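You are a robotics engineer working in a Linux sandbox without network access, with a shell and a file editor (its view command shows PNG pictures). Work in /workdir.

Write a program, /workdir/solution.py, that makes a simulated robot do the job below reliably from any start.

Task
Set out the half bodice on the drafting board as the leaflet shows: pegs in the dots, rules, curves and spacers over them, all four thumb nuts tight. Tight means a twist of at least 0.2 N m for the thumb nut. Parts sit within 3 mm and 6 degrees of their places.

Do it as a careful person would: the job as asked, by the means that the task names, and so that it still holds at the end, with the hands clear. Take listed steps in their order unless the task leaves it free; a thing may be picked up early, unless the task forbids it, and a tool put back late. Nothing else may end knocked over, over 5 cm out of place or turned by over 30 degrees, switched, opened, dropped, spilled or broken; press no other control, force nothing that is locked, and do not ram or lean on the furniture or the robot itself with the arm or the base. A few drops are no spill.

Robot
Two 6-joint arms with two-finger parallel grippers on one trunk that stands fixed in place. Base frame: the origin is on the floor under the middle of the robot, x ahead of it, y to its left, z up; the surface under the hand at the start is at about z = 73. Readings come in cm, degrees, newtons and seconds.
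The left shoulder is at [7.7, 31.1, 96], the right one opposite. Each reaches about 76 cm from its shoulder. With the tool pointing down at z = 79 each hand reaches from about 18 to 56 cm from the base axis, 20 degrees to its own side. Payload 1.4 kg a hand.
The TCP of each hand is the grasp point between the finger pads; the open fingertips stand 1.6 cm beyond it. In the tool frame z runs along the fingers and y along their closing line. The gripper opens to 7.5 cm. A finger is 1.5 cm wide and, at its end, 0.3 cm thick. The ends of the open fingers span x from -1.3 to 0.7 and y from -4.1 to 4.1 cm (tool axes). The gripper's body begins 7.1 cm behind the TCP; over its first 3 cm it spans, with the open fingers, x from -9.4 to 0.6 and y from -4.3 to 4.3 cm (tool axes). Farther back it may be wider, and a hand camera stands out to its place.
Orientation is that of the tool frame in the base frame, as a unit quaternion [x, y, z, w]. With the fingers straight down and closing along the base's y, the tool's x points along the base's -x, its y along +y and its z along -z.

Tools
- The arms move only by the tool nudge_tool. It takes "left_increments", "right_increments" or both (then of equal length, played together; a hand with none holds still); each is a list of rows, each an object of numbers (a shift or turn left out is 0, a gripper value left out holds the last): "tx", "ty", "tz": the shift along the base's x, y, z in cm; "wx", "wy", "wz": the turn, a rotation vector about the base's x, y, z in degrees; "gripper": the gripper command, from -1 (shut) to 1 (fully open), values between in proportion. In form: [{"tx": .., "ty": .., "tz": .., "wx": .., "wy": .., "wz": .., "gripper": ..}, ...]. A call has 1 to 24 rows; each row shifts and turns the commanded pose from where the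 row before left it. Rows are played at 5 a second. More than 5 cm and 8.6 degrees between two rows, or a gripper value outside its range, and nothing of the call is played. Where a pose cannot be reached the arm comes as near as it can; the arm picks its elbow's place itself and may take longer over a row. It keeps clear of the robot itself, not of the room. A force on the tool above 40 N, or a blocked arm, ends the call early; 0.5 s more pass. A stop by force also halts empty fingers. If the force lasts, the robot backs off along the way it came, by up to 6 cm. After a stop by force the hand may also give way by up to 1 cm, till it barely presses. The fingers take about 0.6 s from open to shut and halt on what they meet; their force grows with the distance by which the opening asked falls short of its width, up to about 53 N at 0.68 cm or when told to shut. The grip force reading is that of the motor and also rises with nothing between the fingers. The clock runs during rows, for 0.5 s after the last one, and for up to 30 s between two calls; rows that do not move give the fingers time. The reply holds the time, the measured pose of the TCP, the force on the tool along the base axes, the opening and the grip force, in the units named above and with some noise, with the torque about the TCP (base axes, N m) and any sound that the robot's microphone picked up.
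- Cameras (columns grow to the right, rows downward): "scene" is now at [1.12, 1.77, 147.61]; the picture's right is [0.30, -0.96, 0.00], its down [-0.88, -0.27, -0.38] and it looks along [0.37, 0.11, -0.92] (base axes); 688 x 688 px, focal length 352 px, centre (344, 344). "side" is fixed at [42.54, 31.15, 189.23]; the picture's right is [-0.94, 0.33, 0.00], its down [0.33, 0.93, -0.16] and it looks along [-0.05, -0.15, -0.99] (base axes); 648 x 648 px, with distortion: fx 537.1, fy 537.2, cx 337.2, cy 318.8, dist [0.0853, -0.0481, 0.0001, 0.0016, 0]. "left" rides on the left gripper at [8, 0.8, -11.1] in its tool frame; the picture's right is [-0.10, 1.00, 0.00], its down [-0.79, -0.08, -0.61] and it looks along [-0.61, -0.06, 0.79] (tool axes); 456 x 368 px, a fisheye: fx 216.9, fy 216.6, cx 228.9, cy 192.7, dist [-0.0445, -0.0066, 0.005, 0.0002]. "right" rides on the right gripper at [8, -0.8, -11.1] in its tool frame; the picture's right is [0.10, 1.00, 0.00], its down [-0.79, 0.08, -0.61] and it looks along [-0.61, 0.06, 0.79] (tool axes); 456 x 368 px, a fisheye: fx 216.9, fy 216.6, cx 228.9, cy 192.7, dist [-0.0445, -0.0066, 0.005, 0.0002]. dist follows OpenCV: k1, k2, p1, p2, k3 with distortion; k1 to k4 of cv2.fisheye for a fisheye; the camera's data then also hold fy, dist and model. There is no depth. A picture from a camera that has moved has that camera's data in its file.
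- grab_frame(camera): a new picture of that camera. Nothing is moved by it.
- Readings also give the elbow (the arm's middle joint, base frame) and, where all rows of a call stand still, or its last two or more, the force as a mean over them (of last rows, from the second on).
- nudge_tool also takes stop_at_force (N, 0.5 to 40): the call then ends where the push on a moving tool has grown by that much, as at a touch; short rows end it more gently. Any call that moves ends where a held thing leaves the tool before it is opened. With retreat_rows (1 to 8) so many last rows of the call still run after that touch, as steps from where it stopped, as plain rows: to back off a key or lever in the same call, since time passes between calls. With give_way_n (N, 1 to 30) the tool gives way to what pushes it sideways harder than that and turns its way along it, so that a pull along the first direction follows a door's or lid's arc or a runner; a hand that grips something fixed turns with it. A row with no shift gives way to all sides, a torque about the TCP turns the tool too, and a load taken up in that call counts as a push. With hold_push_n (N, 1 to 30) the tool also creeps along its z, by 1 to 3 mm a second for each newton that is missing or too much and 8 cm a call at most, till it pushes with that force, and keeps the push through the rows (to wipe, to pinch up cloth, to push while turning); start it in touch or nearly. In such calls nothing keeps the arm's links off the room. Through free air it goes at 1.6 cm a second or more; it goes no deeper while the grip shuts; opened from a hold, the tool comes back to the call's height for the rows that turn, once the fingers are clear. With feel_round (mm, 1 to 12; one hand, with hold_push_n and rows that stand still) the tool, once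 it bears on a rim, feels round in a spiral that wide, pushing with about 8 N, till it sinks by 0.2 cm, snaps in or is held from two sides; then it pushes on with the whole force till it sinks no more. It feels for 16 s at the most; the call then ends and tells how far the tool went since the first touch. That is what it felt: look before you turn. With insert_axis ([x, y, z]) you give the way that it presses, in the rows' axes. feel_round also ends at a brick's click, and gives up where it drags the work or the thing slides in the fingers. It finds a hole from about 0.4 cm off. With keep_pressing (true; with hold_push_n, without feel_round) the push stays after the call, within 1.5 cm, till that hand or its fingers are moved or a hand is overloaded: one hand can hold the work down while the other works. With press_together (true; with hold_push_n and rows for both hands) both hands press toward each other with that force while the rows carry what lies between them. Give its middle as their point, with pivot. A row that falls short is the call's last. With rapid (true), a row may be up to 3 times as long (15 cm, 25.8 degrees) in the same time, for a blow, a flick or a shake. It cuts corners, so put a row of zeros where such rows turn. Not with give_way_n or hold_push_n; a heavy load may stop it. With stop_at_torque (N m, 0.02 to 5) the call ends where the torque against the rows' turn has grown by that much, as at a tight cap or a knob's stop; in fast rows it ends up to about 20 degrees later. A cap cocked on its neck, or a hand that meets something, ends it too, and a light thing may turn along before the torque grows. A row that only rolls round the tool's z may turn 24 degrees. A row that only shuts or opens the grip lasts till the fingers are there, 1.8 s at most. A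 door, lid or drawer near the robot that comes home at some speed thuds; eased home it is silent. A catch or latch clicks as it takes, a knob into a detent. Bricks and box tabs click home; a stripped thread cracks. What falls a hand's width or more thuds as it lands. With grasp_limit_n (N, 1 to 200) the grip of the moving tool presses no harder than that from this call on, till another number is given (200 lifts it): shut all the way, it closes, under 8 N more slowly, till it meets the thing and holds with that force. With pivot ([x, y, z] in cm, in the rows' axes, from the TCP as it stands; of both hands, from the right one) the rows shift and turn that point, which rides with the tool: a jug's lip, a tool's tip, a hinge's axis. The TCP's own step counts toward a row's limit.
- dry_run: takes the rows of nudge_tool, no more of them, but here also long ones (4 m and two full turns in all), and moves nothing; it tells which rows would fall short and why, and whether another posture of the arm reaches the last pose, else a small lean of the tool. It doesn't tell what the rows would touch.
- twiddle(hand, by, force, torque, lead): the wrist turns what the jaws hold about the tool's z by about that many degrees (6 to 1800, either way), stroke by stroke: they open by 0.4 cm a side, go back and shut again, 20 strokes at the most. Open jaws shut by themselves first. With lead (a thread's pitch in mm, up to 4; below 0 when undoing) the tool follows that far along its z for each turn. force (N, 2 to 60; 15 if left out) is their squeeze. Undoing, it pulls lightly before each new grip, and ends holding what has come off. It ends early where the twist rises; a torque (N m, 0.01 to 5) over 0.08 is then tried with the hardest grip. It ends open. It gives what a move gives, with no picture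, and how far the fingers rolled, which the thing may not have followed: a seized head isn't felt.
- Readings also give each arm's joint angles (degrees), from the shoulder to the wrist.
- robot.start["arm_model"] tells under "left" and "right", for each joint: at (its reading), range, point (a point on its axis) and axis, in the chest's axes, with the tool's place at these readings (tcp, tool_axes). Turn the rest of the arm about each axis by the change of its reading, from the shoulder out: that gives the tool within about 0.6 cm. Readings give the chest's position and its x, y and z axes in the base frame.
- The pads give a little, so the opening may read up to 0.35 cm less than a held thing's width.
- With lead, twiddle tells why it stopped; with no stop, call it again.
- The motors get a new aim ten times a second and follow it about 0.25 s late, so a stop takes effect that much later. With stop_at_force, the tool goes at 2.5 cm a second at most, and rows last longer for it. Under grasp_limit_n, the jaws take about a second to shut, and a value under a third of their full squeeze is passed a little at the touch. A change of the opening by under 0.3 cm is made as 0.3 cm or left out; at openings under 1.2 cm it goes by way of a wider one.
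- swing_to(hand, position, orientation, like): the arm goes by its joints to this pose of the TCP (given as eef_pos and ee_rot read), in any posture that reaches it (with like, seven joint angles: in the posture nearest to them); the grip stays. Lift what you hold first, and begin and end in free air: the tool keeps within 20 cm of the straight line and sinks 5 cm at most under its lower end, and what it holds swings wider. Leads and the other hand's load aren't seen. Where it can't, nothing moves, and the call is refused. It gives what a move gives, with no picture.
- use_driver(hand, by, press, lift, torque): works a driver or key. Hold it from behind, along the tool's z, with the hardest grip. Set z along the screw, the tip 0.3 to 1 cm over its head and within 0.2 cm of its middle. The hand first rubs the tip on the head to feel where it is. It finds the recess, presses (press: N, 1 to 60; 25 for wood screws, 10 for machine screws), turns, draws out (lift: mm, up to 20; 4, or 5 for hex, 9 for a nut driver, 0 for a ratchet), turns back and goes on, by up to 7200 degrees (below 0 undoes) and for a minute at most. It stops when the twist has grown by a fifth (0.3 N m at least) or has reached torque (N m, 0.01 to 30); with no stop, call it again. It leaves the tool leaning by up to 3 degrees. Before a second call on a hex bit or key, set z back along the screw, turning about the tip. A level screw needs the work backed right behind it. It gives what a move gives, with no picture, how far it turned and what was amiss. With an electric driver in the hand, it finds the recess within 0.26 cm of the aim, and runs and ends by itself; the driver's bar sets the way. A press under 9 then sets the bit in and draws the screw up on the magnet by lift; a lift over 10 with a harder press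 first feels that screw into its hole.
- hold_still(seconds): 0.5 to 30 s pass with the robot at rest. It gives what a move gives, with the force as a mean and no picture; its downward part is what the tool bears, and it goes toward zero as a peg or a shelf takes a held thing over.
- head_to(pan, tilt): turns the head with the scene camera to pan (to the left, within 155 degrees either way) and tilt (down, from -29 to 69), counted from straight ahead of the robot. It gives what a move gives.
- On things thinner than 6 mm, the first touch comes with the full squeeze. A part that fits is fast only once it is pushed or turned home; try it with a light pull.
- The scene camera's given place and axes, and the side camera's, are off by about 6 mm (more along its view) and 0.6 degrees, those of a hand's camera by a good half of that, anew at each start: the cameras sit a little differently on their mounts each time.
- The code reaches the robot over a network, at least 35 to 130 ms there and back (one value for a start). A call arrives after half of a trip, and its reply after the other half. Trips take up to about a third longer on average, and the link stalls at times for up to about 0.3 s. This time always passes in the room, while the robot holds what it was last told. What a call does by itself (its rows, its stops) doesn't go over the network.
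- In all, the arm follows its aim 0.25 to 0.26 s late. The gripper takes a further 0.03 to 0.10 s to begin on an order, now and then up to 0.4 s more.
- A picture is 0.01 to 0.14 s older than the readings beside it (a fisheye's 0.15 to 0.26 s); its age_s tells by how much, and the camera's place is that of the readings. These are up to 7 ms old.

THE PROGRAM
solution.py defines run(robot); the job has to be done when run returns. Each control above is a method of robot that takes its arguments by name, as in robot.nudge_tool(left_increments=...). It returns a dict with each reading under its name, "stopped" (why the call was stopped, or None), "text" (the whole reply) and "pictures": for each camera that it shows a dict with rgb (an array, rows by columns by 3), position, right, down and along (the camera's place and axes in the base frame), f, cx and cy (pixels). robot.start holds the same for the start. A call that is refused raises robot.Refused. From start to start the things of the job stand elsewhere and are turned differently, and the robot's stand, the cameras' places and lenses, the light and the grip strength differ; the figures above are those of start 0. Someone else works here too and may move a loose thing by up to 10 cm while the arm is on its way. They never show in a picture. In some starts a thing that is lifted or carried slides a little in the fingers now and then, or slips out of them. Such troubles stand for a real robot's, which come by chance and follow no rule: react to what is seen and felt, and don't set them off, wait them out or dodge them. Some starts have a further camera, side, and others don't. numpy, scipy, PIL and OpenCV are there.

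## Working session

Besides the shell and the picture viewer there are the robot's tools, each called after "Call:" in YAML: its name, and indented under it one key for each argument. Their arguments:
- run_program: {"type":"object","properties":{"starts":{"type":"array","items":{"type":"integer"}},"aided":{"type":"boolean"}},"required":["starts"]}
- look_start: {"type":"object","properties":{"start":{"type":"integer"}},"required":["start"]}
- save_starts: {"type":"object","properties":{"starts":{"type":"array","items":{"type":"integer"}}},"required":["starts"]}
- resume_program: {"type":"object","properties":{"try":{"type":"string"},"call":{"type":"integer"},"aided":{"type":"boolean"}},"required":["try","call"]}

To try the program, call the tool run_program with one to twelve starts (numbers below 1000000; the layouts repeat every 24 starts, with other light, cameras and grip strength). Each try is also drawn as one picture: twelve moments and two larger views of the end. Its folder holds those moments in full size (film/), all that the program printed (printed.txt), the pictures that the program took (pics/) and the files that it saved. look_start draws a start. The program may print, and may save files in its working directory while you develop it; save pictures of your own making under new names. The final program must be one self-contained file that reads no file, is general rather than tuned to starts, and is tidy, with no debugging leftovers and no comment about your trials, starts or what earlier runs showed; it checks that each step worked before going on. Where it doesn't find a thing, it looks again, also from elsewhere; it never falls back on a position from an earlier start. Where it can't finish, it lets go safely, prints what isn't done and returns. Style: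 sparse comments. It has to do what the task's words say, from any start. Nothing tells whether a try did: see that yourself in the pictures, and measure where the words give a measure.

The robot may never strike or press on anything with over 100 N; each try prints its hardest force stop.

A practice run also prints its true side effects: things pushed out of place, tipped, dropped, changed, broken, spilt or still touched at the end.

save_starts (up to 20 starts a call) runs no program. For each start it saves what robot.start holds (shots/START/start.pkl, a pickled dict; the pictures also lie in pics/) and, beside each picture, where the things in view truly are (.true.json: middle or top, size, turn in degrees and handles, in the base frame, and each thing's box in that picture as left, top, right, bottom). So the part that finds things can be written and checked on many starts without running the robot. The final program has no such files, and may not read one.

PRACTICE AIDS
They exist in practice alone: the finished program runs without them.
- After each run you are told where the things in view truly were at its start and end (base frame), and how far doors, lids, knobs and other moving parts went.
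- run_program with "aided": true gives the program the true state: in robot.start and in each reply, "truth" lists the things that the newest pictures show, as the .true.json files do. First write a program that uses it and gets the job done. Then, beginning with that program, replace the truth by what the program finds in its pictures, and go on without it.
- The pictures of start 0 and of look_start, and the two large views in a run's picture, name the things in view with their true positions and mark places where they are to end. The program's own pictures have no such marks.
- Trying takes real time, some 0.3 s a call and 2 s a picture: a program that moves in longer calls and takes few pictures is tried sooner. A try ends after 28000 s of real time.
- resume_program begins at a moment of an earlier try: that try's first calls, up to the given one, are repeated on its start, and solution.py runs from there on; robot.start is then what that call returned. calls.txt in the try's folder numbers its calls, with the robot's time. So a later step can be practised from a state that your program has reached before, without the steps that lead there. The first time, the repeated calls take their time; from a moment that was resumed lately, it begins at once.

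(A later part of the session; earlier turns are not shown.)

```bash
cd /workdir && cat src/d_pic.py && cat dev.py devnote.py vn.py sm.py
```

```text
# ---------------------------------------------------------------- seeing

def summits(score, size, least, most=16):
    """Where the highest local peaks of a map lie, the best first."""
    peaks = np.argwhere((score == cv2.dilate(score, np.ones((size, size)))) & (score > least))
    return sorted(map(tuple, peaks), key=lambda p: -score[p])[:most]


class Picture:
    def __init__(self, data):
        self.rgb = data["rgb"].astype(np.float32)
        self.balance(self.rgb.reshape(-1, 3))
        self.f = np.array([data["f"], data.get("fy", data["f"])])
        self.c = np.array([data["cx"], data["cy"]])
        self.fisheye = np.array(data["dist"]) if data.get("model") == "fisheye" else None
        axes = Rotation.from_matrix(np.c_[data["right"], data["down"], data["along"]]).as_matrix()
        self.place = pose(axes, data["position"])
        self.open = np.zeros(self.grey.shape, np.uint8)
        self.open[4:-4, 4:-4] = 1
        if self.fisheye is not None:
            v, u = np.indices(self.grey.shape)
            self.open[np.hypot(u - self.c[0], v - self.c[1]) > 1.02 * self.f[0]] = 0

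    def balance(self, samples):
        """Take out the colour cast, given pixels that are mostly grey."""
        lit = samples[(samples.mean(1) > 30) & (samples.max(1) < 250)]
        if len(lit):
            self.rgb = self.rgb / np.median(lit / lit.mean(1, keepdims=True), 0)
        self.grey = self.rgb.mean(2)

    def bend(self, t):
        k, s = self.fisheye, t * t
        return 1 + s * (k[0] + s * (k[1] + s * (k[2] + s * k[3])))

    def project(self, X):
        if self.fisheye is None:
            return X[..., :2] / np.maximum(X[..., 2:], 1.0) * self.f + self.c
        r = np.hypot(X[..., 0], X[..., 1]) + 1e-9
        t = np.minimum(np.arctan2(r, X[..., 2]), 1.5)
        return X[..., :2] * (t * self.bend(t) / r)[..., None] * self.f + self.c

    def pixel(self, X):
        return self.project(apply(inv(self.place), X))

    @staticmethod
    def sample(image, uv):
        uv = np.atleast_2d(uv).astype(np.float32)
        return cv2.remap(image, uv.reshape(len(uv), -1, 2), None, cv2.INTER_LINEAR).reshape(uv.shape[:-1] + image.shape[2:])

    def span(self, length, z):
        """About how many pixels a length at height z covers."""
        return int(length * self.f[0] / (self.place[2, 3] - z)) | 1

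    def shows(self, X):
        return self.sample(self.open, self.pixel(X)) > 0

    def hide_hull(self, X, grow=3):
        hull = cv2.convexHull(np.rint(self.pixel(X)).astype(np.int32))
        cv2.fillConvexPoly(self.open, hull, 0)
        cv2.polylines(self.open, [hull], True, 0, 2 * grow)

    def colour(self, hue, pure=False):
        """How much of this hue each pixel holds; greys give 0. With pure, shading and neighbouring hues are left out."""
        a, b = self.rgb @ np.float32([0.707, -0.707, 0]), self.rgb @ np.float32([0.408, 0.408, -0.816])
        c, s = float(np.cos(rad(hue))), float(np.sin(rad(hue)))
        along, across = a * c + b * s, b * c - a * s
        if not pure:
            return np.maximum(along - 0.7 * np.abs(across), 0)
        below, above = (float(np.tan(rad(gap))) for gap in HUE_GAPS[hue])
        return np.maximum(along - np.maximum(across / above, -across / below), 0) / (self.grey + 15)

    def patches(self, hue, size):
        """Near 1 where this hue is at its strongest within size pixels, 0 where it is missing."""
        amount = self.colour(hue, True)
        return amount / (cv2.dilate(cv2.blur(amount, (3, 3)), np.ones((size, size))) + 0.04)

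    def dark_marks(self, size):
        closed = cv2.morphologyEx(self.grey, cv2.MORPH_CLOSE, np.ones((size, size)))
        return (closed - self.grey) / (closed + 20)

    def contrast(self):
        level = np.log(self.grey + 20)
        return np.clip(level - cv2.GaussianBlur(level, (0, 0), 3), -0.15, 0.15)

    def search(self, layers, z, area, yaws, step=0.3):
        """Slide weighted point patterns over the plane at height z. Gives the best score and pose at each place."""
        half = int(max(norm(X[:, :2], axis=1).max() for _, X, _ in layers) / step) + 2
        xs, ys = (np.arange(lo - half * step, hi + half * step, step) for lo, hi in area)
        uv = self.pixel(vec(xs[:, None], ys, z))
        seen = self.sample(self.open, uv)
        view = np.dstack([cv2.GaussianBlur(self.sample(image, uv) * seen, (0, 0), 0.7) for image, _, _ in layers])
        best = None
        for yaw in yaws:
            pattern = np.zeros((2 * half + 1, 2 * half + 1, len(layers)), np.float32)
            for k, (_, X, weights) in enumerate(layers):
                i, j = np.rint(X @ about(2, yaw)[:2].T / step + half).astype(int).T
                np.add.at(pattern, (i, j, k), weights)
            score = cv2.matchTemplate(view, pattern, cv2.TM_CCORR)
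            if best is None:
                best, turn = score, np.full(score.shape, yaw)
            turn[score > best] = yaw
            best = np.maximum(best, score)
        return [(best[i, j], flat(xs[i + half], ys[j + half], z, turn[i, j])) for i, j in summits(best, 7, -np.inf)]

    def edge_axes(self, T, X, D):
        """The pixels of an outline, and there the ways along it and outward."""
        uv = self.pixel(apply(T, X))
        t = unit(self.pixel(apply(T, X + 0.01 * D)) - uv)
        return uv, t, t[:, ::-1] * (-1, 1)

    def trace(self, image, T, X, D, reach, least, ridge=False, own=None):
        """Look across an outline for where image falls outward, for a dark line, or for any change in a colour image.

        With own, only places count where that falls outward too.
        """
        keep = self.shows(apply(T, X)) if len(X) else np.zeros(0, bool)
        X, D = X[keep], D[keep]
        if not len(X):
            return X, X[:, :2], X[:, :2], np.zeros(0, bool)
        uv, t, n = self.edge_axes(T, X, D)
        s = np.arange(-reach - 3, reach + 3.01, 0.25)
        m = len(s) - 24

        def across(values):
            profile = sum(self.sample(values, (uv + k * t)[:, None] + s[:, None] * n[:, None]) for k in (-1, 0, 1)) / 3
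            return lambda k: profile[:, 12 + k:12 + k + m]

        at = across(image)
        if ridge:
            high, low = np.minimum(at(-10), at(10)), (at(-2) + at(0) + at(2)) / 3
            score = at(-8) + at(8) - at(-2) - at(2)
        elif image.ndim == 3:
            high, low = norm(at(-6) - at(6), axis=2), 0
            score = norm(at(-3) + at(-1) - at(1) - at(3), axis=2)
        else:
            high, low = at(-6), at(6)
            score = at(-4) + at(-2) - at(2) - at(4)
        good = high - low > least[0] + least[1] * np.maximum(high, low)
        if own is not None:
            at = across(own)
            good &= at(-8) > 1.3 * at(8) + 0.03
        good[:, 1:-1] &= (score[:, 1:-1] >= score[:, :-2]) & (score[:, 1:-1] >= score[:, 2:])
        good[:, [0, -1]] = False
        i, j = np.arange(len(X)), np.argmax(good * score / (1 + (s[12:-12] / reach) ** 2), 1).clip(1, m - 2)
        a, b, c = score[i, j - 1], score[i, j], score[i, j + 1]
        off = s[12 + j] + 0.25 * np.clip((a - c) / (2 * (a - 2 * b + c) - 1e-6), -0.5, 0.5)
        return X, uv + off[:, None] * n, n, good[i, j]

    def peg_tip(self, T, ahead):
        """How far along ahead a peg's tip lies from where T has it: the gold is followed to its end."""
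        X, D = PEG.tip(apply(inv(T), self.place[:3, 3]))
        uv, _, n = self.edge_axes(T, X, D)
        s = np.arange(-0.6 * norm(uv[4] - self.pixel(apply(T, PEG_LENGTH / 2 * UP))), 14, 0.2)
        at = uv + s[:, None, None] * n[4]
        gold = self.sample(self.colour(GOLD, True), at[:, 2:7]).mean(1)
        last = s[np.cumsum(np.minimum(gold, 0.3) - np.clip(0.25 * gold[:15].mean(), 0.05, 0.14)).argmax()]
        step = norm(self.sample(self.rgb, at - 0.8 * n) - self.sample(self.rgb, at + 0.8 * n), axis=2)
        score = (step / (step + 40)).mean(1) * np.exp(-((s - last) / 3) ** 2)
        return s[score.argmax()] / ((self.pixel(apply(T, X[4]) + 0.1 * ahead) - uv[4]) @ n[4] * 10)

    def fit(self, start, frame, doubt, edges, reaches):
        """Move a model from start till its edges lie on the picture's.

        doubt: how far it may turn about and shift along the axes of frame. Gives the pose, the share of the
        visible edge points that agree, and their number.
        """
        T, total, prior = start, np.zeros(6), 1 / np.square(doubt)
        for reach in reaches:
            X, U, n, found = joined(edges(T, reach))
            if found.sum() < 6:
                return start, 0.0, 0
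            for _ in range(3):
                P = apply(T, X)
                uv = self.pixel(P)
                r = np.sum((uv - U) * n, 1)
                G = np.stack([np.sum((self.pixel(P + 1e-3 * e) - uv) * n, 1) * 1e3 for e in frame[:3, :3].T], 1)
                J = np.c_[np.cross(apply(inv(frame), P), G), G]
                w = found / (1 + (r / (0.4 * reach)) ** 2) ** 2 / (0.45 * reach) ** 2
                H = J.T @ (J * w[:, None]) + np.diag(prior)
                total -= np.linalg.solve(H, J.T @ (w * r) + prior * total)
                T = frame @ pose(rot(total[:3]), total[3:]) @ inv(frame) @ start
        agree = found & (np.abs(r) < 0.8)
        return T, agree.mean(), int(agree.sum())

    def fit_board(self, start, frame, doubt, reaches):
        white = self.rgb.min(2)

        def edges(T, reach):
            eye = apply(inv(T), self.place[:3, 3])
            X, D = BOARD_RIM
            sheer = np.sum((eye - X) * np.cross(D, UP), 1) < 0
            return [self.trace(white, T, *LINES, reach, (4, 0.1), ridge=True),
                    self.trace(white, T, DOT_RIMS[0], -DOT_RIMS[1], min(reach, 3), (8, 0.25)),
                    self.trace(white, T, X[sheer], D[sheer], reach, (4, 0.1))]

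        return self.fit(start, frame, doubt, edges, reaches)

    def fit_part(self, shape, start, frame, doubt, reaches, floor=0):
        own = None if shape is SPACER else self.colour(shape.hue, True)

        def edges(T, reach):
            eye = apply(inv(T), self.place[:3, 3])
            X, D = shape.silhouette(eye)
            shown = apply(T, X)[:, 2] > floor
            X, D = X[shown], D[shown]
            if shape is SPACER:
                return [self.trace(self.grey, T, X, -D, min(reach, 2.5), (5, 0.1)),
                        self.trace(self.grey, T, *shape.wall_top(eye), min(reach, 2), (12, 0.25)),
                        self.trace(self.rgb, T, *shape.hole_rims(), min(reach, 2), (12, 0))]
            if reach > 3:
                return [self.trace(own, T, X, D, reach, (0.04, 0.25))]
            holes = [] if shape is PEG else [self.trace(self.rgb, T, *shape.hole_rims(), reach, (12, 0))]
            return [self.trace(self.rgb, T, X, D, reach, (10, 0), own=own)] + holes

        return self.fit(start, frame, doubt, edges, reaches)

    def find_board(self, yaws):
        X, D = BOARD_RIM
        out = 0.6 * np.cross(D, UP)
        marks = np.vstack([LINES[0], np.repeat(list(PINS.values()), 8, 0)])
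        layers = [(self.dark_marks(7), marks, 3 / len(marks)),
                  (4 * self.contrast(), np.vstack([X - out, X + out]), np.repeat([1, -1], len(X)) / len(X))]
        return self.search(layers, TOP, ((18, 58), (-20, 50)), yaws)[0][1]

    def aim_at_board(self, board):
        """Turn the camera by a few degrees so that the board's lines fall on dark lines of the picture."""
        dark = (self.dark_marks(7) > 0.2) & (cv2.dilate(self.grey, np.ones((5, 5))) > 90) & (self.open > 0)
        nearness = np.exp(-cv2.distanceTransform((~dark).astype(np.uint8), cv2.DIST_L2, 3) ** 2 / 18)
        turns = rot(rad(grid(np.arange(-9, 9.1, 0.75), np.arange(-9, 9.1, 0.75), np.arange(-6, 7, 2))))
        P = apply(inv(self.place) @ board, LINES[0][::2])
        score = self.sample(nearness, self.project(P @ turns)).sum(1)
        self.place = self.place @ pose(turns[score.argmax()])

    def fingertip(self, tool, opening, side):
        """The pixel of a finger's front corner, where it stands against something bright."""
        tip, root = self.pixel(apply(tool, [fingertip(opening, side), (0.2, side * (opening / 2 + 0.3), -1.3)]))
        way = unit(tip - root)
        along, across = np.arange(-22, 14, 0.25), np.arange(-14, 14, 0.25)
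        uv = tip + along[:, None, None] * way + across[:, None] * way[::-1] * (-1, 1)
        patch = self.sample(self.grey, uv)
        dark, bright = np.percentile(patch[:24], 10), np.median(patch[-60:])
        labels = cv2.connectedComponents((patch < (dark + bright) / 2).astype(np.uint8))[1]
        finger = labels == np.bincount(labels[:8].ravel(), labels[:8].ravel() > 0).argmax()
        end = np.flatnonzero(finger.any(1))[-1]
        if bright < 1.8 * dark or not 30 < end < len(along) - 4 or finger[end - 6].sum() > 28:
            return None
        return uv[end, 0] + (np.nonzero(finger[end - 8:end + 1])[1].mean() * (uv[0, 1] - uv[0, 0]))


def fingertip(opening, side):
    return vec(0.62, side * (opening / 2 + 0.1), 1.55)


import pickle,json,glob,time,types,os,sys
exec(''.join(open(f).read() for f in sorted(glob.glob('/workdir/src/*.py'))))
np.set_printoptions(precision=2,suppress=True,linewidth=200)
def loadpic(f):
    d=json.load(open(f[:-4]+'.json'));d['rgb']=cv2.imread(f)[...,::-1];return d
def truth(st):
    T={}
    for f in glob.glob(f'/workdir/shots/{st%24}/pics/*.true.json'):
        for t in json.load(open(f))['things']:T[t['name'],tuple(t['centre'])]=t
    return list(T.values())
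def startof(st): return pickle.load(open(f'/workdir/shots/{st}/start.pkl','rb'))
def save(n,a): cv2.imwrite(n,np.clip(a,0,255).astype(np.uint8)[...,::-1])
def tile(ims,cols):
    H=max(a.shape[0] for a in ims);W=max(a.shape[1] for a in ims)
    ims=[cv2.copyMakeBorder(a,0,H-a.shape[0],0,W-a.shape[1],0) for a in ims]
    while len(ims)%cols: ims.append(np.zeros_like(ims[0]))
    return np.vstack([np.hstack(ims[i:i+cols]) for i in range(0,len(ims),cols)])
def canvas(p,k=2): return cv2.resize(p.rgb,None,fx=k,fy=k,interpolation=cv2.INTER_CUBIC)
def dots(im,uv,k=2,col=(255,0,0),r=1):
    for u in np.reshape(uv,(-1,2)): cv2.circle(im,tuple(int(round(x)) for x in (u+.5)*k-.5),r,col,-1)
def label(im,s): cv2.putText(im,s,(4,16),0,.55,(255,255,0),2);return im
def ortho(p,x0,x1,y0,y1,z,res,T=np.eye(4)):
    uv=p.pixel(apply(T,vec(np.arange(x1,x0,-res)[:,None],np.arange(y1,y0,-res),z))).astype(np.float32)
    return cv2.remap(p.rgb,uv,None,cv2.INTER_CUBIC)
def arms_of(run,c=None):
    C=pickle.load(open(f'/workdir/runs/{run}/cks.pkl','rb'));ck=C[c] if c else list(C.values())[-1];out={}
    for a in ck['arms']:
        x=Arm.__new__(Arm);x.__dict__.update(a);out[x.hand]=x
    return out,ck
def handpic(f,arms):
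    a=arms['left' if 'left' in f else 'right'];p=Picture(loadpic(f))
    q=unchain(inv(shift(a.foot))@p.place@inv(a.given_mount));p.tool=a.true(q);p.place=p.tool@a.mount;return p
def picfiles(run): return sorted(glob.glob(f'/workdir/runs/{run}/pics/*.png'),key=lambda f:int(os.path.basename(f).split('_')[0]))

def lean_of(T): return np.arccos(np.clip(T[2,2],-1,1))
import pickle,time,traceback,base64,zlib
np.set_printoptions(precision=2,suppress=True,linewidth=220)
W0=time.time();TRUTHS={};NOTES=[];GRABS=[];OUT=open('notes.txt','w');CLOCK={'calls':0,'pics':0,'t':0,'truth':{}}
def note(tag,*a):
    a=list(a)
    if a and isinstance(a[0],Picture):
        p,thing,T=a[:3];NOTES.append((tag,p.number,p.place,cv2.imencode('.png',p.open)[1],thing and thing.name,None if T is None else T.copy()))
        a=['#%d'%p.number,thing.name if thing else '']+a[3:]
    print('c%d t%d w%d'%(CLOCK['calls'],CLOCK['t'],time.time()-W0),tag,*[('%.2f'%x if isinstance(x,(float,np.floating)) else x) for x in a],file=OUT,flush=True)
def truth_note(name):
    note('TRUTH',name,[(t['centre'],t['yaw'],t['tilt']) for t in CLOCK.get('last',[]) if name in t['name']])
class Spy:
    def __init__(s,r): s.r=r;s.start=r.start;s.Refused=r.Refused
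    def __getattr__(s,n):
        f=getattr(s.r,n)
        def g(**k):
            r=f(**k);CLOCK['calls']+=1;CLOCK['t']=r.get('time_s',CLOCK['t'])
            if n=='grab_frame':
                CLOCK['pics']=CLOCK['calls'];GRABS.append(CLOCK['calls'])
                t=r.get('truth');CLOCK['last']=(t['things'] if isinstance(t,dict) else t) or [];TRUTHS[CLOCK['calls']]=CLOCK['last']

            if r.get('stopped'):note('STOP',r['stopped'])
            for line in r.get('text','').split('\n'):
                if 'sound' in line.lower() or 'heard' in line.lower(): note('SOUND',line)
            if n=='twiddle': note('TW',[l for l in r['text'].split('\n') if not l.startswith(('left_','right_','chest','head'))])
            return r
        return g
_init=Picture.__init__
def _new(s,d): _init(s,d);s.number=CLOCK.get('pics',0)
Picture.__init__=_new
SHAPES={**{n:s for n,(s,_) in PARTS.items()},'peg':PEG,'nut':NUT,'spacer':SPACER}
CKS={}
def checkpoint(job):
    import copy
    def arm(a):
        d={k:v for k,v in a.__dict__.items() if k not in('robot','reply','load','send')}
        d['load']=a.load and (job.things.index(a.load[0]),a.load[1]);return d
    CKS[CLOCK['calls']]=copy.deepcopy(dict(arms=[arm(a) for a in job.arms],things=[{k:(v if k!='place' or v is None else STEPS.index(v)) for k,v in t.__dict__.items() if k!='shape'} for t in job.things],
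        job={k:(v if k!='letdowns' else [([n for n in SHAPES if SHAPES[n] is a][0],b) for a,b in v]) for k,v in job.__dict__.items() if k not in('robot','arms','things')}))
    note('CHECKPOINT')
def restore(cls,robot,blob):
    calls,d=pickle.loads(zlib.decompress(base64.b64decode(blob)));CLOCK['calls']=calls
    job=cls.__new__(cls);job.__dict__.update(d['job']);job.letdowns=[(SHAPES[a],b) for a,b in job.letdowns];job.robot=robot;job.things=[];job.arms=[]
    for t in d['things']:
        x=Thing(t['name'],SHAPES[t['name']]);x.__dict__.update(t);x.place=None if x.place is None else STEPS[x.place];job.things.append(x)
    for a in d['arms']:
        x=Arm.__new__(Arm);x.astray=False;x.__dict__.update(a);x.robot=robot;x.reply=robot.start
        x.load=a['load'] and (job.things[a['load'][0]],a['load'][1]);job.arms.append(x)
    return job
def keep(job):
    checkpoint(job);pickle.dump(CKS,open('cks.pkl','wb'));pickle.dump((GRABS,NOTES,TRUTHS),open('notes.pkl','wb'))
def lean_of(T): return np.arccos(np.clip(T[2,2],-1,1))
# view notes: vn.py run [filter] -> v/a.png
from dev import *
SH={**{n:s for n,(s,_) in PARTS.items()},'peg':PEG,'nut':NUT,'spacer':SPACER}
def pics(run):
    G=pickle.load(open(f"runs/{run}/notes.pkl","rb"))[0];F=sorted(glob.glob(f'runs/{run}/pics/*.png'),key=lambda f:int(os.path.basename(f).split('_')[0]))
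    return dict(zip(G,F[-len(G):]))
def show(run,nums,k=2,crop=None,plain=False):
    N=pickle.load(open(f'runs/{run}/notes.pkl','rb'))[1];P=pics(run);ims=[]
    for n in nums:
        if nums and n not in nums: continue
        p=Picture(loadpic(P[n]));im=canvas(p,k);im*=230/np.percentile(im,98)
        for tag,m,place,op,name,T in N:
            if m!=n or T is None or plain: continue
            p.place=place
            if name is None: dots(im,p.pixel(apply(T,np.vstack([LINES[0],DOT_RIMS[0]]))),k,(0,255,0),1 if k>2 else 0)
            else: dots(im,p.pixel(apply(T,SH[name].silhouette(apply(inv(T),place[:3,3]))[0])),k,(255,0,0),1)
        if crop: im=im[crop[1]*k:crop[3]*k,crop[0]*k:crop[2]*k].copy()
        ims.append(label(im,str(n)))
    return ims
OFF=0
if __name__=='__main__':
    import argparse;a=argparse.ArgumentParser();a.add_argument('run');a.add_argument('nums',type=int,nargs='*');a.add_argument('-k',type=int,default=2);a.add_argument('-c',type=int,nargs=4);a.add_argument('-n',type=int,default=2);a.add_argument('-o',type=int,default=0);a.add_argument('-p',action='store_true');a=a.parse_args();OFF=a.o
    save('v/a.png',tile(show(a.run,a.nums,a.k,a.c,a.p),a.n))
import sys,re,glob
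for d in sorted(glob.glob(f'runs/{sys.argv[1]}_start*'),key=lambda s:int(s.split('start')[1])):
    out=[];cur=None;last=None
    for l in open(d+'/notes.txt'):
        m=re.search(r'PLAN the (.*) (left|right) (seat|relay|drag) (\S+) tilt (\S+)',l)
        if m:
            w=m[1].split();name=w[0][:3] if w[-1]=='part' else w[0][:2]+w[-2][:2].title()
            if name!=last: out.append(' '+name+':')
            last=name;t=float(m[5]);out.append(m[2][0].upper()+('%d'%t if t>5 else '')+dict(seat='',relay='>',drag='~')[m[3]])
        elif ' dip ' in l: out.append('.')
        elif 'TROUBLE' in l: out.append('?' if 'in sight' in l else '!')
        elif ' STOP ' in l and 'torque' not in l: out.append('F')
        elif ' tighten ' in l: out.append('T')
        elif 'DONE' in l: out.append(' DONE')
        elif ' cpu ' in l: out.append(' '+' '.join(l.split()[1:3]))
    print(d.split('start')[1],re.sub(r'\?+','?',''.join(out)))
```

```bash
cd /workdir && ls runs | tail -30; ls runs/*034* | head -30
```

```text
031_start8
031_start9
032_start26
032_start33
033_start30
033_start34
033_start37
033_start38
033_start39
033_start40
033_start41
033_start42
033_start44
033_start45
033_start46
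033_start47
034_start48
034_start49
034_start50
034_start51
034_start52
034_start53
034_start55
034_start56
034_start57
034_start59
034_start60
034_start67
035_start50
036_start50
runs/034_start48:
calls.txt
cks.pkl
film
film.png
notes.pkl
notes.txt
pics
printed.txt
solution.py

runs/034_start49:
calls.txt
cks.pkl
film
film.png
notes.pkl
notes.txt
pics
printed.txt
solution.py

runs/034_start50:
calls.txt
cks.pkl
film
film.png
notes.pkl
notes.txt
pics
```

```bash
cd /workdir && grep -h " held " runs/03[1-4]_*/notes.txt | grep -v slide | wc -l; for d in runs/03[1-4]_*; do grep " held " $d/notes.txt | grep -v slide | grep -v '\[0\]' | sed "s|^|${d#runs/} |" | cut -c1-170; done | head -100
```

```text
3572
031_start1 c165 t329 w204 held #165 peg 0.68 20.40 [1] moved [ 3.46  0.9  -0.03] [ 0.05  0.16 -0.  ]
031_start1 c186 t360 w228 held #186 peg 0.74 22.20 [5] moved [-0.78  0.21 -0.03] [0.05 3.14 0.  ]
031_start1 c188 t362 w230 held #188 peg 0.79 24.00 [7] moved [-0.92  0.23  0.01] [0.19 5.36 0.01]
031_start1 c204 t380 w249 held #204 peg 0.74 22.20 [7] moved [ 0.48  0.   -0.02] [0.29 5.98 0.02]
031_start1 c214 t393 w261 held #214 peg 0.74 22.20 [7] moved [ 0.68 -0.09 -0.02] [-0.04  6.35 -0.  ]
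031_start1 c247 t441 w303 held #247 peg 0.71 21.30 [6] moved [-0.11 -0.35 -0.01] [ 0.12 -4.   -0.  ]
031_start1 c265 t462 w325 held #265 peg 0.84 25.80 [1] moved [ 3.46 -0.26  0.08] [ 0.12 -1.1  -0.  ]
031_start1 c269 t467 w330 held #269 peg 0.71 21.30 [2] moved [-3.07  0.48 -0.05] [ 0.04 -0.47 -0.  ]
031_start1 c277 t479 w340 held #277 peg 0.79 24.00 [7] moved [-0.58 -0.56 -0.  ] [0.16 5.92 0.01]
031_start1 c307 t516 w379 held #307 peg 0.84 25.80 [2] moved [-5.43  0.04  0.03] [0.06 0.03 0.  ]
031_start1 c368 t590 w456 held #368 peg 0.92 28.50 [3] moved [ 8.21 -0.54 -0.02] [ 0.11  0.1  -0.  ]
031_start1 c401 t664 w507 held #401 peg 0.74 22.20 [7] moved [ 0.73 -0.12 -0.19] [0.11 6.42 0.01]
031_start1 c445 t733 w551 held #445 peg 0.84 25.80 [5] moved [-1.52  0.08 -0.1 ] [0.08 3.65 0.  ]
031_start10 c171 t355 w225 held #171 peg 0.74 22.20 [5] moved [-1.59  0.12 -0.  ] [0.01 3.48 0.  ]
031_start10 c238 t450 w301 held #238 peg 0.58 16.80 [5] moved [-0.63 -0.37  0.04] [-0.04  1.78 -0.  ]
031_start10 c399 t686 w521 held #399 blue 0.90 69.00 [7] moved [ 0.72 -0.52 -0.12] [-0.03  5.21  0.44]
031_start10 c446 t750 w580 held #446 blue 0.83 64.50 [5] moved [-0.08 -0.04 -0.21] [-0.03  4.73  0.07]
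031_start10 c489 t805 w626 held #489 blue 0.87 67.20 [7] moved [-0.19  0.01 -0.11] [-0.02  5.22 -0.02]
031_start10 c569 t909 w743 held #569 blue 0.80 62.70 [7] moved [ 0.59 -0.12 -0.09] [-0.02  6.04  0.15]
031_start10 c664 t1059 w896 held #664 spacer 0.82 22.20 [6] moved [ 1.22  0.16 -0.23] [-0.01 -3.92  0.  ]
031_start11 c639 t1045 w825 held #639 spacer 0.73 21.30 [6] moved [ 2.61 -0.29 -0.51] [-0.01 -2.98  0.  ]
031_start11 c825 t1308 w1085 held #825 yellow 0.99 75.30 [8] moved [-0.47  0.07 -0.19] [-0.03 -4.71 -0.03]
031_start11 c848 t1335 w1125 held #848 yellow 0.95 87.00 [6] moved [-0.14  0.01 -0.18] [-0.01 -2.93 -0.07]
031_start11 c895 t1403 w1187 held #895 yellow 1.00 104.10 [6] moved [0.06 0.04 0.09] [ 0.02 -3.14 -0.03]
031_start11 c931 t1449 w1276 held #931 yellow 0.95 105.90 [8] moved [-0.19  0.03  0.18] [ 0.02 -5.17  0.03]
031_start11 c972 t1504 w1351 held #972 yellow 0.94 102.30 [6] moved [ 0.   -0.    0.27] [ 0.05 -3.45 -0.01]
031_start11 c996 t1537 w1398 held #996 yellow 0.95 99.60 [6] moved [0.16 0.04 0.27] [ 0.02 -3.15 -0.03]
031_start12 c290 t524 w378 held #290 green 0.96 91.50 [6] moved [-0.02  0.02 -0.23] [-0.   -4.38 -0.11]
031_start12 c331 t578 w434 held #331 green 0.94 87.90 [6] moved [0.16 0.05 0.03] [ 0.   -3.92  0.  ]
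031_start12 c643 t1054 w905 held #643 yellow 0.97 81.60 [8] moved [ 0.44  0.05 -0.34] [-0.06 -5.67 -0.22]
031_start12 c668 t1083 w951 held #668 yellow 0.97 96.90 [6] moved [-0.21  0.02  0.1 ] [ 0.   -4.    0.05]
031_start12 c753 t1200 w1091 held #753 yellow 0.96 80.70 [8] moved [ 0.33  0.09 -0.27] [-0.05 -5.47 -0.23]
031_start12 c768 t1218 w1125 held #768 yellow 0.92 90.60 [6] moved [ 0.02 -0.02  0.15] [ 0.   -3.36  0.04]
031_start12 c803 t1266 w1173 held #803 yellow 0.94 93.30 [6] moved [-0.57  0.01  0.24] [ 0.04 -3.12 -0.  ]
031_start12 c821 t1288 w1208 held #821 yellow 0.94 93.30 [6] moved [0.44 0.   0.22] [ 0.03 -3.62  0.  ]
031_start12 c838 t1309 w1243 held #838 yellow 0.90 88.80 [6] moved [-0.06  0.    0.28] [ 0.02 -3.2   0.01]
031_start2 c112 t274 w148 held #112 peg 0.76 23.10 [4] moved [-8.69  0.26  0.03] [-0.05 -0.16 -0.  ]
031_start2 c539 t907 w641 held #539 peg 0.71 21.30 [5] moved [-0.61  0.44 -0.01] [0.02 3.2  0.  ]
031_start2 c594 t992 w711 held #594 green 0.90 83.40 [6] moved [ 0.04 -0.29 -0.3 ] [ 0.02 -2.32 -0.04]
031_start2 c755 t1210 w888 held #755 green 0.84 78.00 [6] moved [ 0.11  0.02 -0.07] [-0.01 -3.77 -0.04]
031_start2 c986 t1560 w1126 held #986 spacer 0.65 15.00 [6] moved [ 0.4   0.27 -0.16] [-0.   -3.42  0.  ]
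031_start2 c1000 t1578 w1142 held #1000 spacer 0.61 14.10 [8] moved [-0.12 -0.16 -0.04] [-0.   -6.13  0.  ]
031_start2 c1074 t1672 w1253 held #1074 spacer 0.61 14.10 [8] moved [ 0.81  0.08 -0.16] [-0.01 -6.6   0.  ]
031_start2 c1228 t1885 w1525 held #1228 spacer 0.86 24.00 [6] moved [ 1.55  0.22 -0.31] [-0.01 -3.71  0.  ]
031_start2 c1285 t1961 w1627 held #1285 orange 0.99 76.20 [2] moved [-3.57 -0.23 -0.24] [-0.06  1.42  0.38]
031_start2 c1413 t2131 w1836 held #1413 yellow 0.90 75.30 [8] moved [-0.19 -0.06 -0.68] [-0.08 -4.37 -0.07]
031_start2 c1440 t2163 w1896 held #1440 yellow 0.93 90.60 [6] moved [ 0.49  0.06 -0.47] [-0.06 -3.46 -0.01]
031_start2 c1457 t2184 w1928 held #1457 yellow 0.90 89.70 [6] moved [ 0.17  0.06 -0.1 ] [-0.03 -2.57 -0.06]
031_start2 c1491 t2225 w1986 held #1491 yellow 0.84 89.70 [8] moved [-1.43  0.23 -0.53] [-0.08 -4.13 -0.26]
031_start2 c1526 t2272 w2041 held #1526 yellow 0.91 94.20 [6] moved [-0.76 -0.15  0.42] [ 0.06 -3.64  0.23]
031_start2 c1571 t2334 w2097 held #1571 yellow 0.93 89.70 [6] moved [-0.3   0.03  0.31] [ 0.02 -3.75 -0.1 ]
031_start2 c1600 t2383 w2144 held #1600 yellow 0.89 71.70 [4] moved [-8.89 -0.35 -0.05] [-0.03  1.4   0.21]
031_start2 c1933 t2840 w2720 held #1933 pink 0.66 39.30 [2] moved [-1.64  0.06 -0.03] [-0.06 -1.11 -0.17]
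031_start2 c1973 t2888 w2824 held #1973 pink 0.92 56.40 [6] moved [ 0.82 -0.16  0.4 ] [-0.19 -2.83 -0.81]
031_start2 c2189 t3250 w3252 held #2189 nut 0.76 22.20 [8] moved [-0.12  0.04 -0.09] [-0.   -6.07  0.  ]
031_start3 c637 t1003 w871 held #637 yellow 0.87 68.10 [8] moved [-0.04  0.03 -0.13] [-0.04 -5.66 -0.23]
031_start3 c688 t1067 w942 held #688 yellow 0.89 80.70 [6] moved [-0.08  0.08 -0.08] [-0.03 -3.02 -0.01]
031_start3 c706 t1090 w977 held #706 yellow 0.95 92.40 [6] moved [-0.18  0.06 -0.17] [-0.03 -3.09  0.04]
031_start3 c861 t1311 w1257 held #861 purple 0.88 51.00 [6] moved [ 0.13  0.11 -0.44] [ 0.02 -3.37  1.42]
031_start3 c879 t1334 w1310 held #879 purple 0.91 52.80 [8] moved [-0.05  0.05 -0.28] [-0.   -5.78  0.05]
031_start3 c1363 t1966 w2176 held #1363 purple 0.86 50.10 [8] moved [-0.35  0.34 -0.33] [ 0.05 -3.67  0.58]
031_start3 c1379 t1985 w2210 held #1379 purple 0.93 53.70 [8] moved [-0.09 -0.16 -0.36] [ 0.04 -4.91  0.27]
031_start3 c1424 t2039 w2287 held #1424 purple 0.93 53.70 [6] moved [-0.01 -0.06 -0.2 ] [-0.07 -3.45  0.  ]
031_start3 c1446 t2066 w2325 held #1446 purple 0.94 53.70 [6] moved [-0.02  0.09 -0.15] [-0.11 -4.94 -0.02]
031_start3 c1576 t2239 w2604 held #1576 purple 0.83 48.30 [6] moved [-0.3   0.13 -0.36] [ 0.02 -3.58  0.4 ]
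031_start3 c1689 t2385 w2825 held #1689 purple 0.88 51.00 [6] moved [-0.29  0.26 -0.31] [-0.04 -3.47  0.73]
031_start3 c1704 t2403 w2861 held #1704 purple 0.91 53.70 [8] moved [ 0.12  0.07 -0.26] [-0.   -4.43  0.01]
031_start3 c1721 t2422 w2920 held #1721 purple 0.88 50.10 [8] moved [-0.07 -0.11 -0.2 ] [-0.09 -6.35  0.02]
031_start5 c434 t720 w545 held #434 blue 0.98 72.60 [5] moved [ 0.43  0.1  -0.2 ] [-0.03  5.43 -0.31]
031_start6 c126 t294 w166 held #126 peg 0.84 25.80 [2] moved [-2.47  0.24 -0.11] [ 0.04  0.34 -0.  ]
031_start6 c395 t633 w457 held #395 peg 0.68 20.40 [5] moved [-1.95  0.06  0.09] [0.14 2.7  0.  ]
031_start7 c215 t383 w252 held #215 peg 0.76 23.10 [7] moved [ 1.81  0.43 -0.08] [-0.06  5.85 -0.  ]
031_start7 c478 t721 w556 held #478 green 0.98 95.10 [6] moved [-0.53  0.08  0.13] [ 0.03 -3.62 -0.09]
031_start7 c518 t772 w595 held #518 green 0.97 100.50 [6] moved [0.17 0.06 0.33] [ 0.03 -3.88 -0.02]
031_start7 c796 t1182 w998 held #796 yellow 0.94 99.60 [8] moved [-0.07  0.1  -0.01] [-0.   -5.38 -0.17]
031_start7 c811 t1199 w1033 held #811 yellow 0.98 114.00 [6] moved [-0.18  0.03  0.23] [ 0.02 -3.22 -0.02]
031_start7 c835 t1230 w1067 held #835 yellow 0.94 108.60 [6] moved [-0.34 -0.07  0.28] [ 0.05 -3.49 -0.02]
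031_start7 c856 t1256 w1104 held #856 yellow 0.91 101.40 [6] moved [-0.13  0.13  0.07] [-0.01 -3.23 -0.02]
031_start7 c891 t1302 w1158 held #891 yellow 0.91 108.60 [6] moved [ 0.23 -0.09  0.49] [ 0.04 -3.26  0.01]
031_start7 c978 t1422 w1316 held #978 yellow 0.95 90.60 [6] moved [-0.22  0.11 -0.29] [-0.03 -2.53 -0.07]
031_start7 c1702 t2532 w4401 held #1702 nut 0.61 16.80 [6] moved [-0.04  0.07 -0.04] [ 0.02 -3.31 -0.  ]
031_start7 c2045 t3002 w6254 held #2045 nut 0.65 18.60 [8] moved [-0.2   0.14  0.02] [-0.02 -5.56  0.  ]
031_start7 c2631 t3798 w9077 held #2631 nut 0.65 18.60 [6] moved [ 1.08 -0.31 -0.13] [ 0.02 -3.57 -0.  ]
031_start7 c2871 t4123 w10166 held #2871 nut 0.65 18.60 [6] moved [ 0.05  0.09 -0.05] [ 0.01 -3.3  -0.  ]
031_start8 c318 t580 w408 held #318 green 0.98 69.00 [7] moved [-0.42 -0.04 -0.26] [-0.01  7.46  0.86]
031_start8 c461 t768 w573 held #461 green 0.98 69.00 [1] moved [ 1.85 -0.07  0.54] [ 0.02 -3.27 -0.23]
031_start8 c641 t1036 w836 held #641 blue 0.99 76.20 [5] moved [ 0.64 -0.04 -0.29] [-0.02  4.86 -0.24]
033_start30 c143 t325 w304 held #143 peg 0.71 17.25 [2] moved [-4.42  0.19  0.04] [ 0.07 -0.7   0.  ]
033_start30 c187 t385 w383 held #187 peg 0.82 20.25 [2] moved [-2.72  0.52 -0.15] [-0.02  0.14 -0.  ]
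033_start30 c252 t476 w508 held #252 peg 0.74 18.00 [2] moved [-3.83  0.26 -0.03] [-0.01  0.03 -0.  ]
033_start30 c528 t877 w1075 held #528 blue 0.96 86.10 [1] moved [ 1.35 -0.1  -0.54] [-0.08  1.77  0.06]
033_start30 c682 t1114 w1502 held #682 orange 0.97 108.60 [8] moved [-0.19  0.15 -0.7 ] [-0.05 -4.1  -0.16]
033_start30 c719 t1167 w1557 held #719 orange 1.00 117.60 [6] moved [ 0.01  0.06 -0.46] [-0.08 -2.59 -0.12]
033_start30 c824 t1343 w1768 held #824 purple 0.72 41.10 [2] moved [-3.87 -0.11 -0.27] [ 0.02 -0.37  0.61]
033_start34 c359 t671 w736 held #359 green 0.96 73.50 [8] moved [ 0.02  0.14 -0.16] [-0.03 -5.06 -0.52]
033_start37 c286 t517 w569 held #286 peg 0.79 19.50 [2] moved [-3.94 -0.06 -0.05] [0.   0.18 0.  ]
033_start38 c200 t395 w412 held #200 peg 0.76 18.75 [2] moved [-3.89 -0.06 -0.04] [ 0.13 -0.3   0.  ]
033_start38 c639 t1034 w1375 held #639 spacer 0.74 21.00 [6] moved [-0.26  0.03 -0.16] [-0.   -3.76  0.  ]
033_start38 c849 t1376 w1840 held #849 purple 0.62 49.20 [2] moved [-3.8   0.16 -0.04] [-0.05  1.26 -0.04]
033_start40 c555 t925 w1151 held #555 spacer 0.82 24.75 [1] moved [ 3.78 -0.01 -0.15] [-0.01 -0.21 -0.  ]
```

```bash
cd /workdir && for d in runs/03[34]_*; do grep " held " $d/notes.txt | grep -v slide | grep -v ' peg ' | grep -E '\[[1-4]\]' | sed "s|^|${d#runs/} |" | cut -c1-170; done | head -60; cat src/c_parts.py
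```

```text
033_start30 c528 t877 w1075 held #528 blue 0.96 86.10 [1] moved [ 1.35 -0.1  -0.54] [-0.08  1.77  0.06]
033_start30 c824 t1343 w1768 held #824 purple 0.72 41.10 [2] moved [-3.87 -0.11 -0.27] [ 0.02 -0.37  0.61]
033_start38 c849 t1376 w1840 held #849 purple 0.62 49.20 [2] moved [-3.8   0.16 -0.04] [-0.05  1.26 -0.04]
033_start40 c555 t925 w1151 held #555 spacer 0.82 24.75 [1] moved [ 3.78 -0.01 -0.15] [-0.01 -0.21 -0.  ]
033_start45 c476 t829 w1065 held #476 spacer 0.56 13.50 [1] moved [ 3.07 -0.03 -0.04] [-0.01  0.   -0.  ]
033_start46 c516 t880 w1093 held #516 green 0.49 44.70 [4] moved [-8.3  -0.18 -0.04] [-0.02 -0.19 -0.1 ]
033_start46 c649 t1119 w1434 held #649 green 0.37 35.70 [1] moved [ 4.15 -0.18 -0.15] [0.04 1.01 0.88]
033_start46 c695 t1207 w1553 held #695 green 0.34 33.00 [1] moved [ 3.79 -0.65 -0.01] [0.02 0.51 0.81]
033_start46 c708 t1227 w1571 held #708 green 0.33 32.10 [1] moved [ 3.76 -0.37 -0.08] [0.   0.45 1.14]
033_start46 c791 t1375 w1712 held #791 green 0.34 32.10 [1] moved [ 4.29 -0.45 -0.04] [0.02 0.91 0.44]
033_start46 c812 t1419 w1760 held #812 green 0.41 40.20 [1] moved [ 4.56 -0.3  -0.15] [0.05 1.07 0.93]
034_start51 c459 t823 w1037 held #459 spacer 0.75 19.50 [2] moved [-2.5   0.03 -0.18] [-0.01 -0.29 -0.  ]
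034_start52 c359 t642 w765 held #359 blue 0.90 98.70 [3] moved [ 7.06  0.08 -0.63] [-0.08  0.14 -0.22]
034_start52 c676 t1052 w1303 held #676 blue 0.77 97.80 [4] moved [-8.29  0.15  0.54] [ 0.06 -0.   -0.25]
034_start53 c421 t736 w911 held #421 blue 0.95 70.80 [1] moved [ 2.05 -0.16 -0.46] [-0.03  2.32  0.09]
034_start60 c632 t1076 w1538 held #632 purple 0.61 49.20 [2] moved [-4.57  0.14 -0.09] [ 0.02  0.22 -0.61]
# ---------------------------------------------------------------- the kit
# The pattern is drafted in inches: u from the nape to the waist, v from the centre line outward.

TABLE, TOP, THICK = 73.0, 75.2, 0.8
BOARD = box(23.5, 15.0)
RACK = box(10.0, 1.6)
RACK_TOP = 74.8
PEG_LENGTH, PEG_IN_RACK, PEG_DEPTH = 4.6, 73.5, 1.5
GOLD, WOOD = 72, 42
# How far each hue may stray downward and upward.
HUE_GAPS = {4: (45, 20), 31: (18, 14), WOOD: (25, 20), 52: (14, 16), GOLD: (24, 30), 76: (17, 35), 170: (50, 32),
            214: (32, 26), 251: (26, 32), 300: (32, 42)}


def spot(u, v):
    return vec((np.asarray(u) - 8) * 2.54, (4.75 - np.asarray(v)) * 2.54, 0)


DOTS = dict(neck=spot(3, 0), chest=spot(9, 0), shoulder=spot(1, 7.5), mid=spot(5, 7.5), arm=spot(9, 7.5))
STUDS = dict(nape=spot(0, 3.5), under=spot(9, 9.5), side=spot(16, 8.5), waist=spot(16, 0))
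STUD_HEIGHT = dict(nape=3.6, under=3.6, side=2.8, waist=2.8)
PINS = {**DOTS, **STUDS}
QUARTER = np.linspace(0, np.pi / 2, 40)
NECKLINE = spot(3 * np.cos(QUARTER), 3.5 * np.sin(QUARTER))
ARMHOLE = spot(5 + 4 * np.sin(QUARTER), 9.5 - 2 * np.cos(QUARTER))


def drawn_lines():
    strokes = [((0, 0), (16, 0)), ((0, 0), (0, 7.5)), ((0, 7.5), (5, 7.5)), ((7, 7.5), (9, 7.5)), ((9, 0), (9, 9)),
               ((9, 9.5), (16, 8.5)), ((16, 0), (16, 8.5)), ((0.25, 4.5), (1, 7.5))]
    X, D = joined([resample([spot(*a), spot(*b)], 0.5) for a, b in strokes])
    clear = norm(X[:, None] - list(PINS.values()), axis=2).min(1) > 1.1
    return X[clear], D[clear]


LINES = drawn_lines()
DOT_RIMS = joined([ring(dot, 0.75, 14) for dot in DOTS.values()])
BOARD_RIM = resample(BOARD, 0.8)


class Slab:
    """A flat part: a band of even width along a spine, with holes. Its origin is the middle of its underside."""

    def __init__(self, hue, spine, holes, width, corner, height=THICK, collar=0.0):
        self.hue, self.width, self.height, self.collar = hue, width, height, collar
        self.round = len(spine) == 1
        self.spine, ways = (np.array(spine), vec([1], 0, 0)) if self.round else resample(spine, 0.5)
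        self.home = self.spine.mean(0)
        self.spine, self.holes = self.spine - self.home, np.array(holes) - self.home
        self.headings = np.arctan2(ways[:, 1], ways[:, 0])
        r, c = width / 2, width / 2 - corner
        arc = corner * vec(np.sin(QUARTER), -np.cos(QUARTER), 0) + (c, -c, 0)
        cap = np.vstack([arc, arc[::-1] * (1, -1, 1)])
        side = r * np.cross(ways, UP)
        loop = np.vstack([self.spine + side, apply(flat(*self.holes[-1], self.headings[-1]), cap),
                          (self.spine - side)[::-1], apply(flat(*self.holes[0], self.headings[0] + np.pi), cap)])
        self.outline, self.ways = resample(np.vstack([loop, loop[:1]]), 0.2 if self.round else 0.35)
        straight = not self.round and np.ptp(self.headings) < 0.01
        self.reversible = straight and len(holes) > 1 and norm(self.holes + self.holes[::-1]) < 0.1
        self.lopsided = straight and not self.reversible
        self.core = np.vstack([self.spine, self.holes]) + UP * height / 2

    def silhouette(self, eye):
        """The outline as seen from eye: where a wall shows, its lower edge."""
        wall = np.sum((eye - self.outline) * np.cross(self.ways, UP), 1) > 0
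        return self.outline + np.outer(np.where(wall, self.collar, self.height), UP), self.ways

    def wall_top(self, eye):
        wall = np.sum(unit((eye - self.outline) * (1, 1, 0)) * np.cross(self.ways, UP), 1) > 0.4
        return self.outline[wall] + UP * self.height, self.ways[wall]

    def hole_rims(self):
        X, D = joined([ring(hole + UP * self.height, 0.46, 12) for hole in self.holes])
        return X, -D


class Peg:
    hue, width, height, round, lopsided = GOLD, 0.8, PEG_LENGTH, True, False
    core = vec(0, 0, np.linspace(0.2, 4.4, 9))
    outline = ring(0, 0.4, 8)[0]
    holes = np.zeros((1, 3))

    @staticmethod
    def silhouette(eye):
        """The sides and the top as seen from eye."""
        near = unit(eye * (1, 1, 0))
        right = np.cross(UP, near)
        z = np.outer(np.linspace(0.7, 3.9, 14), UP)
        a = np.linspace(-0.9, 0.9, 5)[:, None]
        out, way = np.cos(a) * near + np.sin(a) * right, np.cos(a) * right - np.sin(a) * near
        return joined([(z + 0.4 * right, 0 * z + UP), (z - 0.4 * right, 0 * z - UP), (PEG_LENGTH * UP - 0.24 * out, -way)])

    @staticmethod
    def tip(eye):
        """The outline of the chamfered tip."""
        right, a = unit(np.cross(UP, eye)), np.linspace(-0.6, 0.6, 9)[:, None]
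        ways = np.cos(a) * np.cross(right, unit(eye)) + np.sin(a) * right
        end, shoulder = 0.21 * unit(ways * (1, 1, 0)), 0.4 * unit(ways * (1, 1, 0)) + 0.35 * UP
        return np.where(np.sum((end - shoulder) * ways, 1)[:, None] > 0, end, shoulder), np.cross(unit(eye), ways)


def rule(hue, *pins):
    return Slab(hue, [PINS[pins[0]], PINS[pins[-1]]], [PINS[p] for p in pins], 2.6, 0.5), pins


def curve(hue, line, *pins):
    return Slab(hue, line, [PINS[p] for p in pins], 2.4, 1.2), pins


PARTS = dict(green=rule(170, "under", "side"), red=rule(31, "shoulder", "mid", "arm"),
             blue=rule(251, "neck", "chest", "waist"), orange=rule(52, "waist", "side"),
             yellow=rule(76, "chest", "arm", "under"), purple=curve(300, NECKLINE, "neck", "nape"),
             pink=curve(4, ARMHOLE, "mid", "under"), teal=rule(214, "nape", "shoulder"))
PEG = Peg()
SPACER = Slab(None, [0 * UP], [0 * UP], 2.2, 1.1)
NUT = Slab(GOLD, [0 * UP], [0 * UP], 2.76, 1.38, 1.4, 0.5)


class Place:
    """Where something is to end, and the mouths where it meets its pins or its hole, in the board's frame."""

    def __init__(self, name, shape, pins, level):
        self.name, self.shape = name, shape
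        self.pose = shift((PINS[pins[0]] if shape.round else shape.home) + level * UP)
        tops = [0 if shape is PEG else STUD_HEIGHT.get(pin, PEG_LENGTH - PEG_DEPTH) for pin in pins]
        self.studs = np.array([pin in STUDS for pin in pins])
        self.mouths = np.array([PINS[pin] for pin in pins]) + np.outer(tops, UP)


def layer(level, *names):
    return [Place(f"the {name} part", *PARTS[name], level * THICK) for name in names]


def on_pins(what, shape, **levels):
    return [Place(f"the {what} at the {pin} point", shape, [pin], level * THICK) for pin, level in levels.items()]


STEPS = (on_pins("peg", PEG, **dict.fromkeys(DOTS, -PEG_DEPTH / THICK)) + layer(0, "green", "red", "blue")
         + on_pins("spacer", SPACER, nape=0, shoulder=1, mid=1) + layer(1, "orange", "yellow", "purple")
         + layer(2, "pink", "teal") + on_pins("thumb nut", NUT, waist=2, side=2, nape=3, under=3))
```

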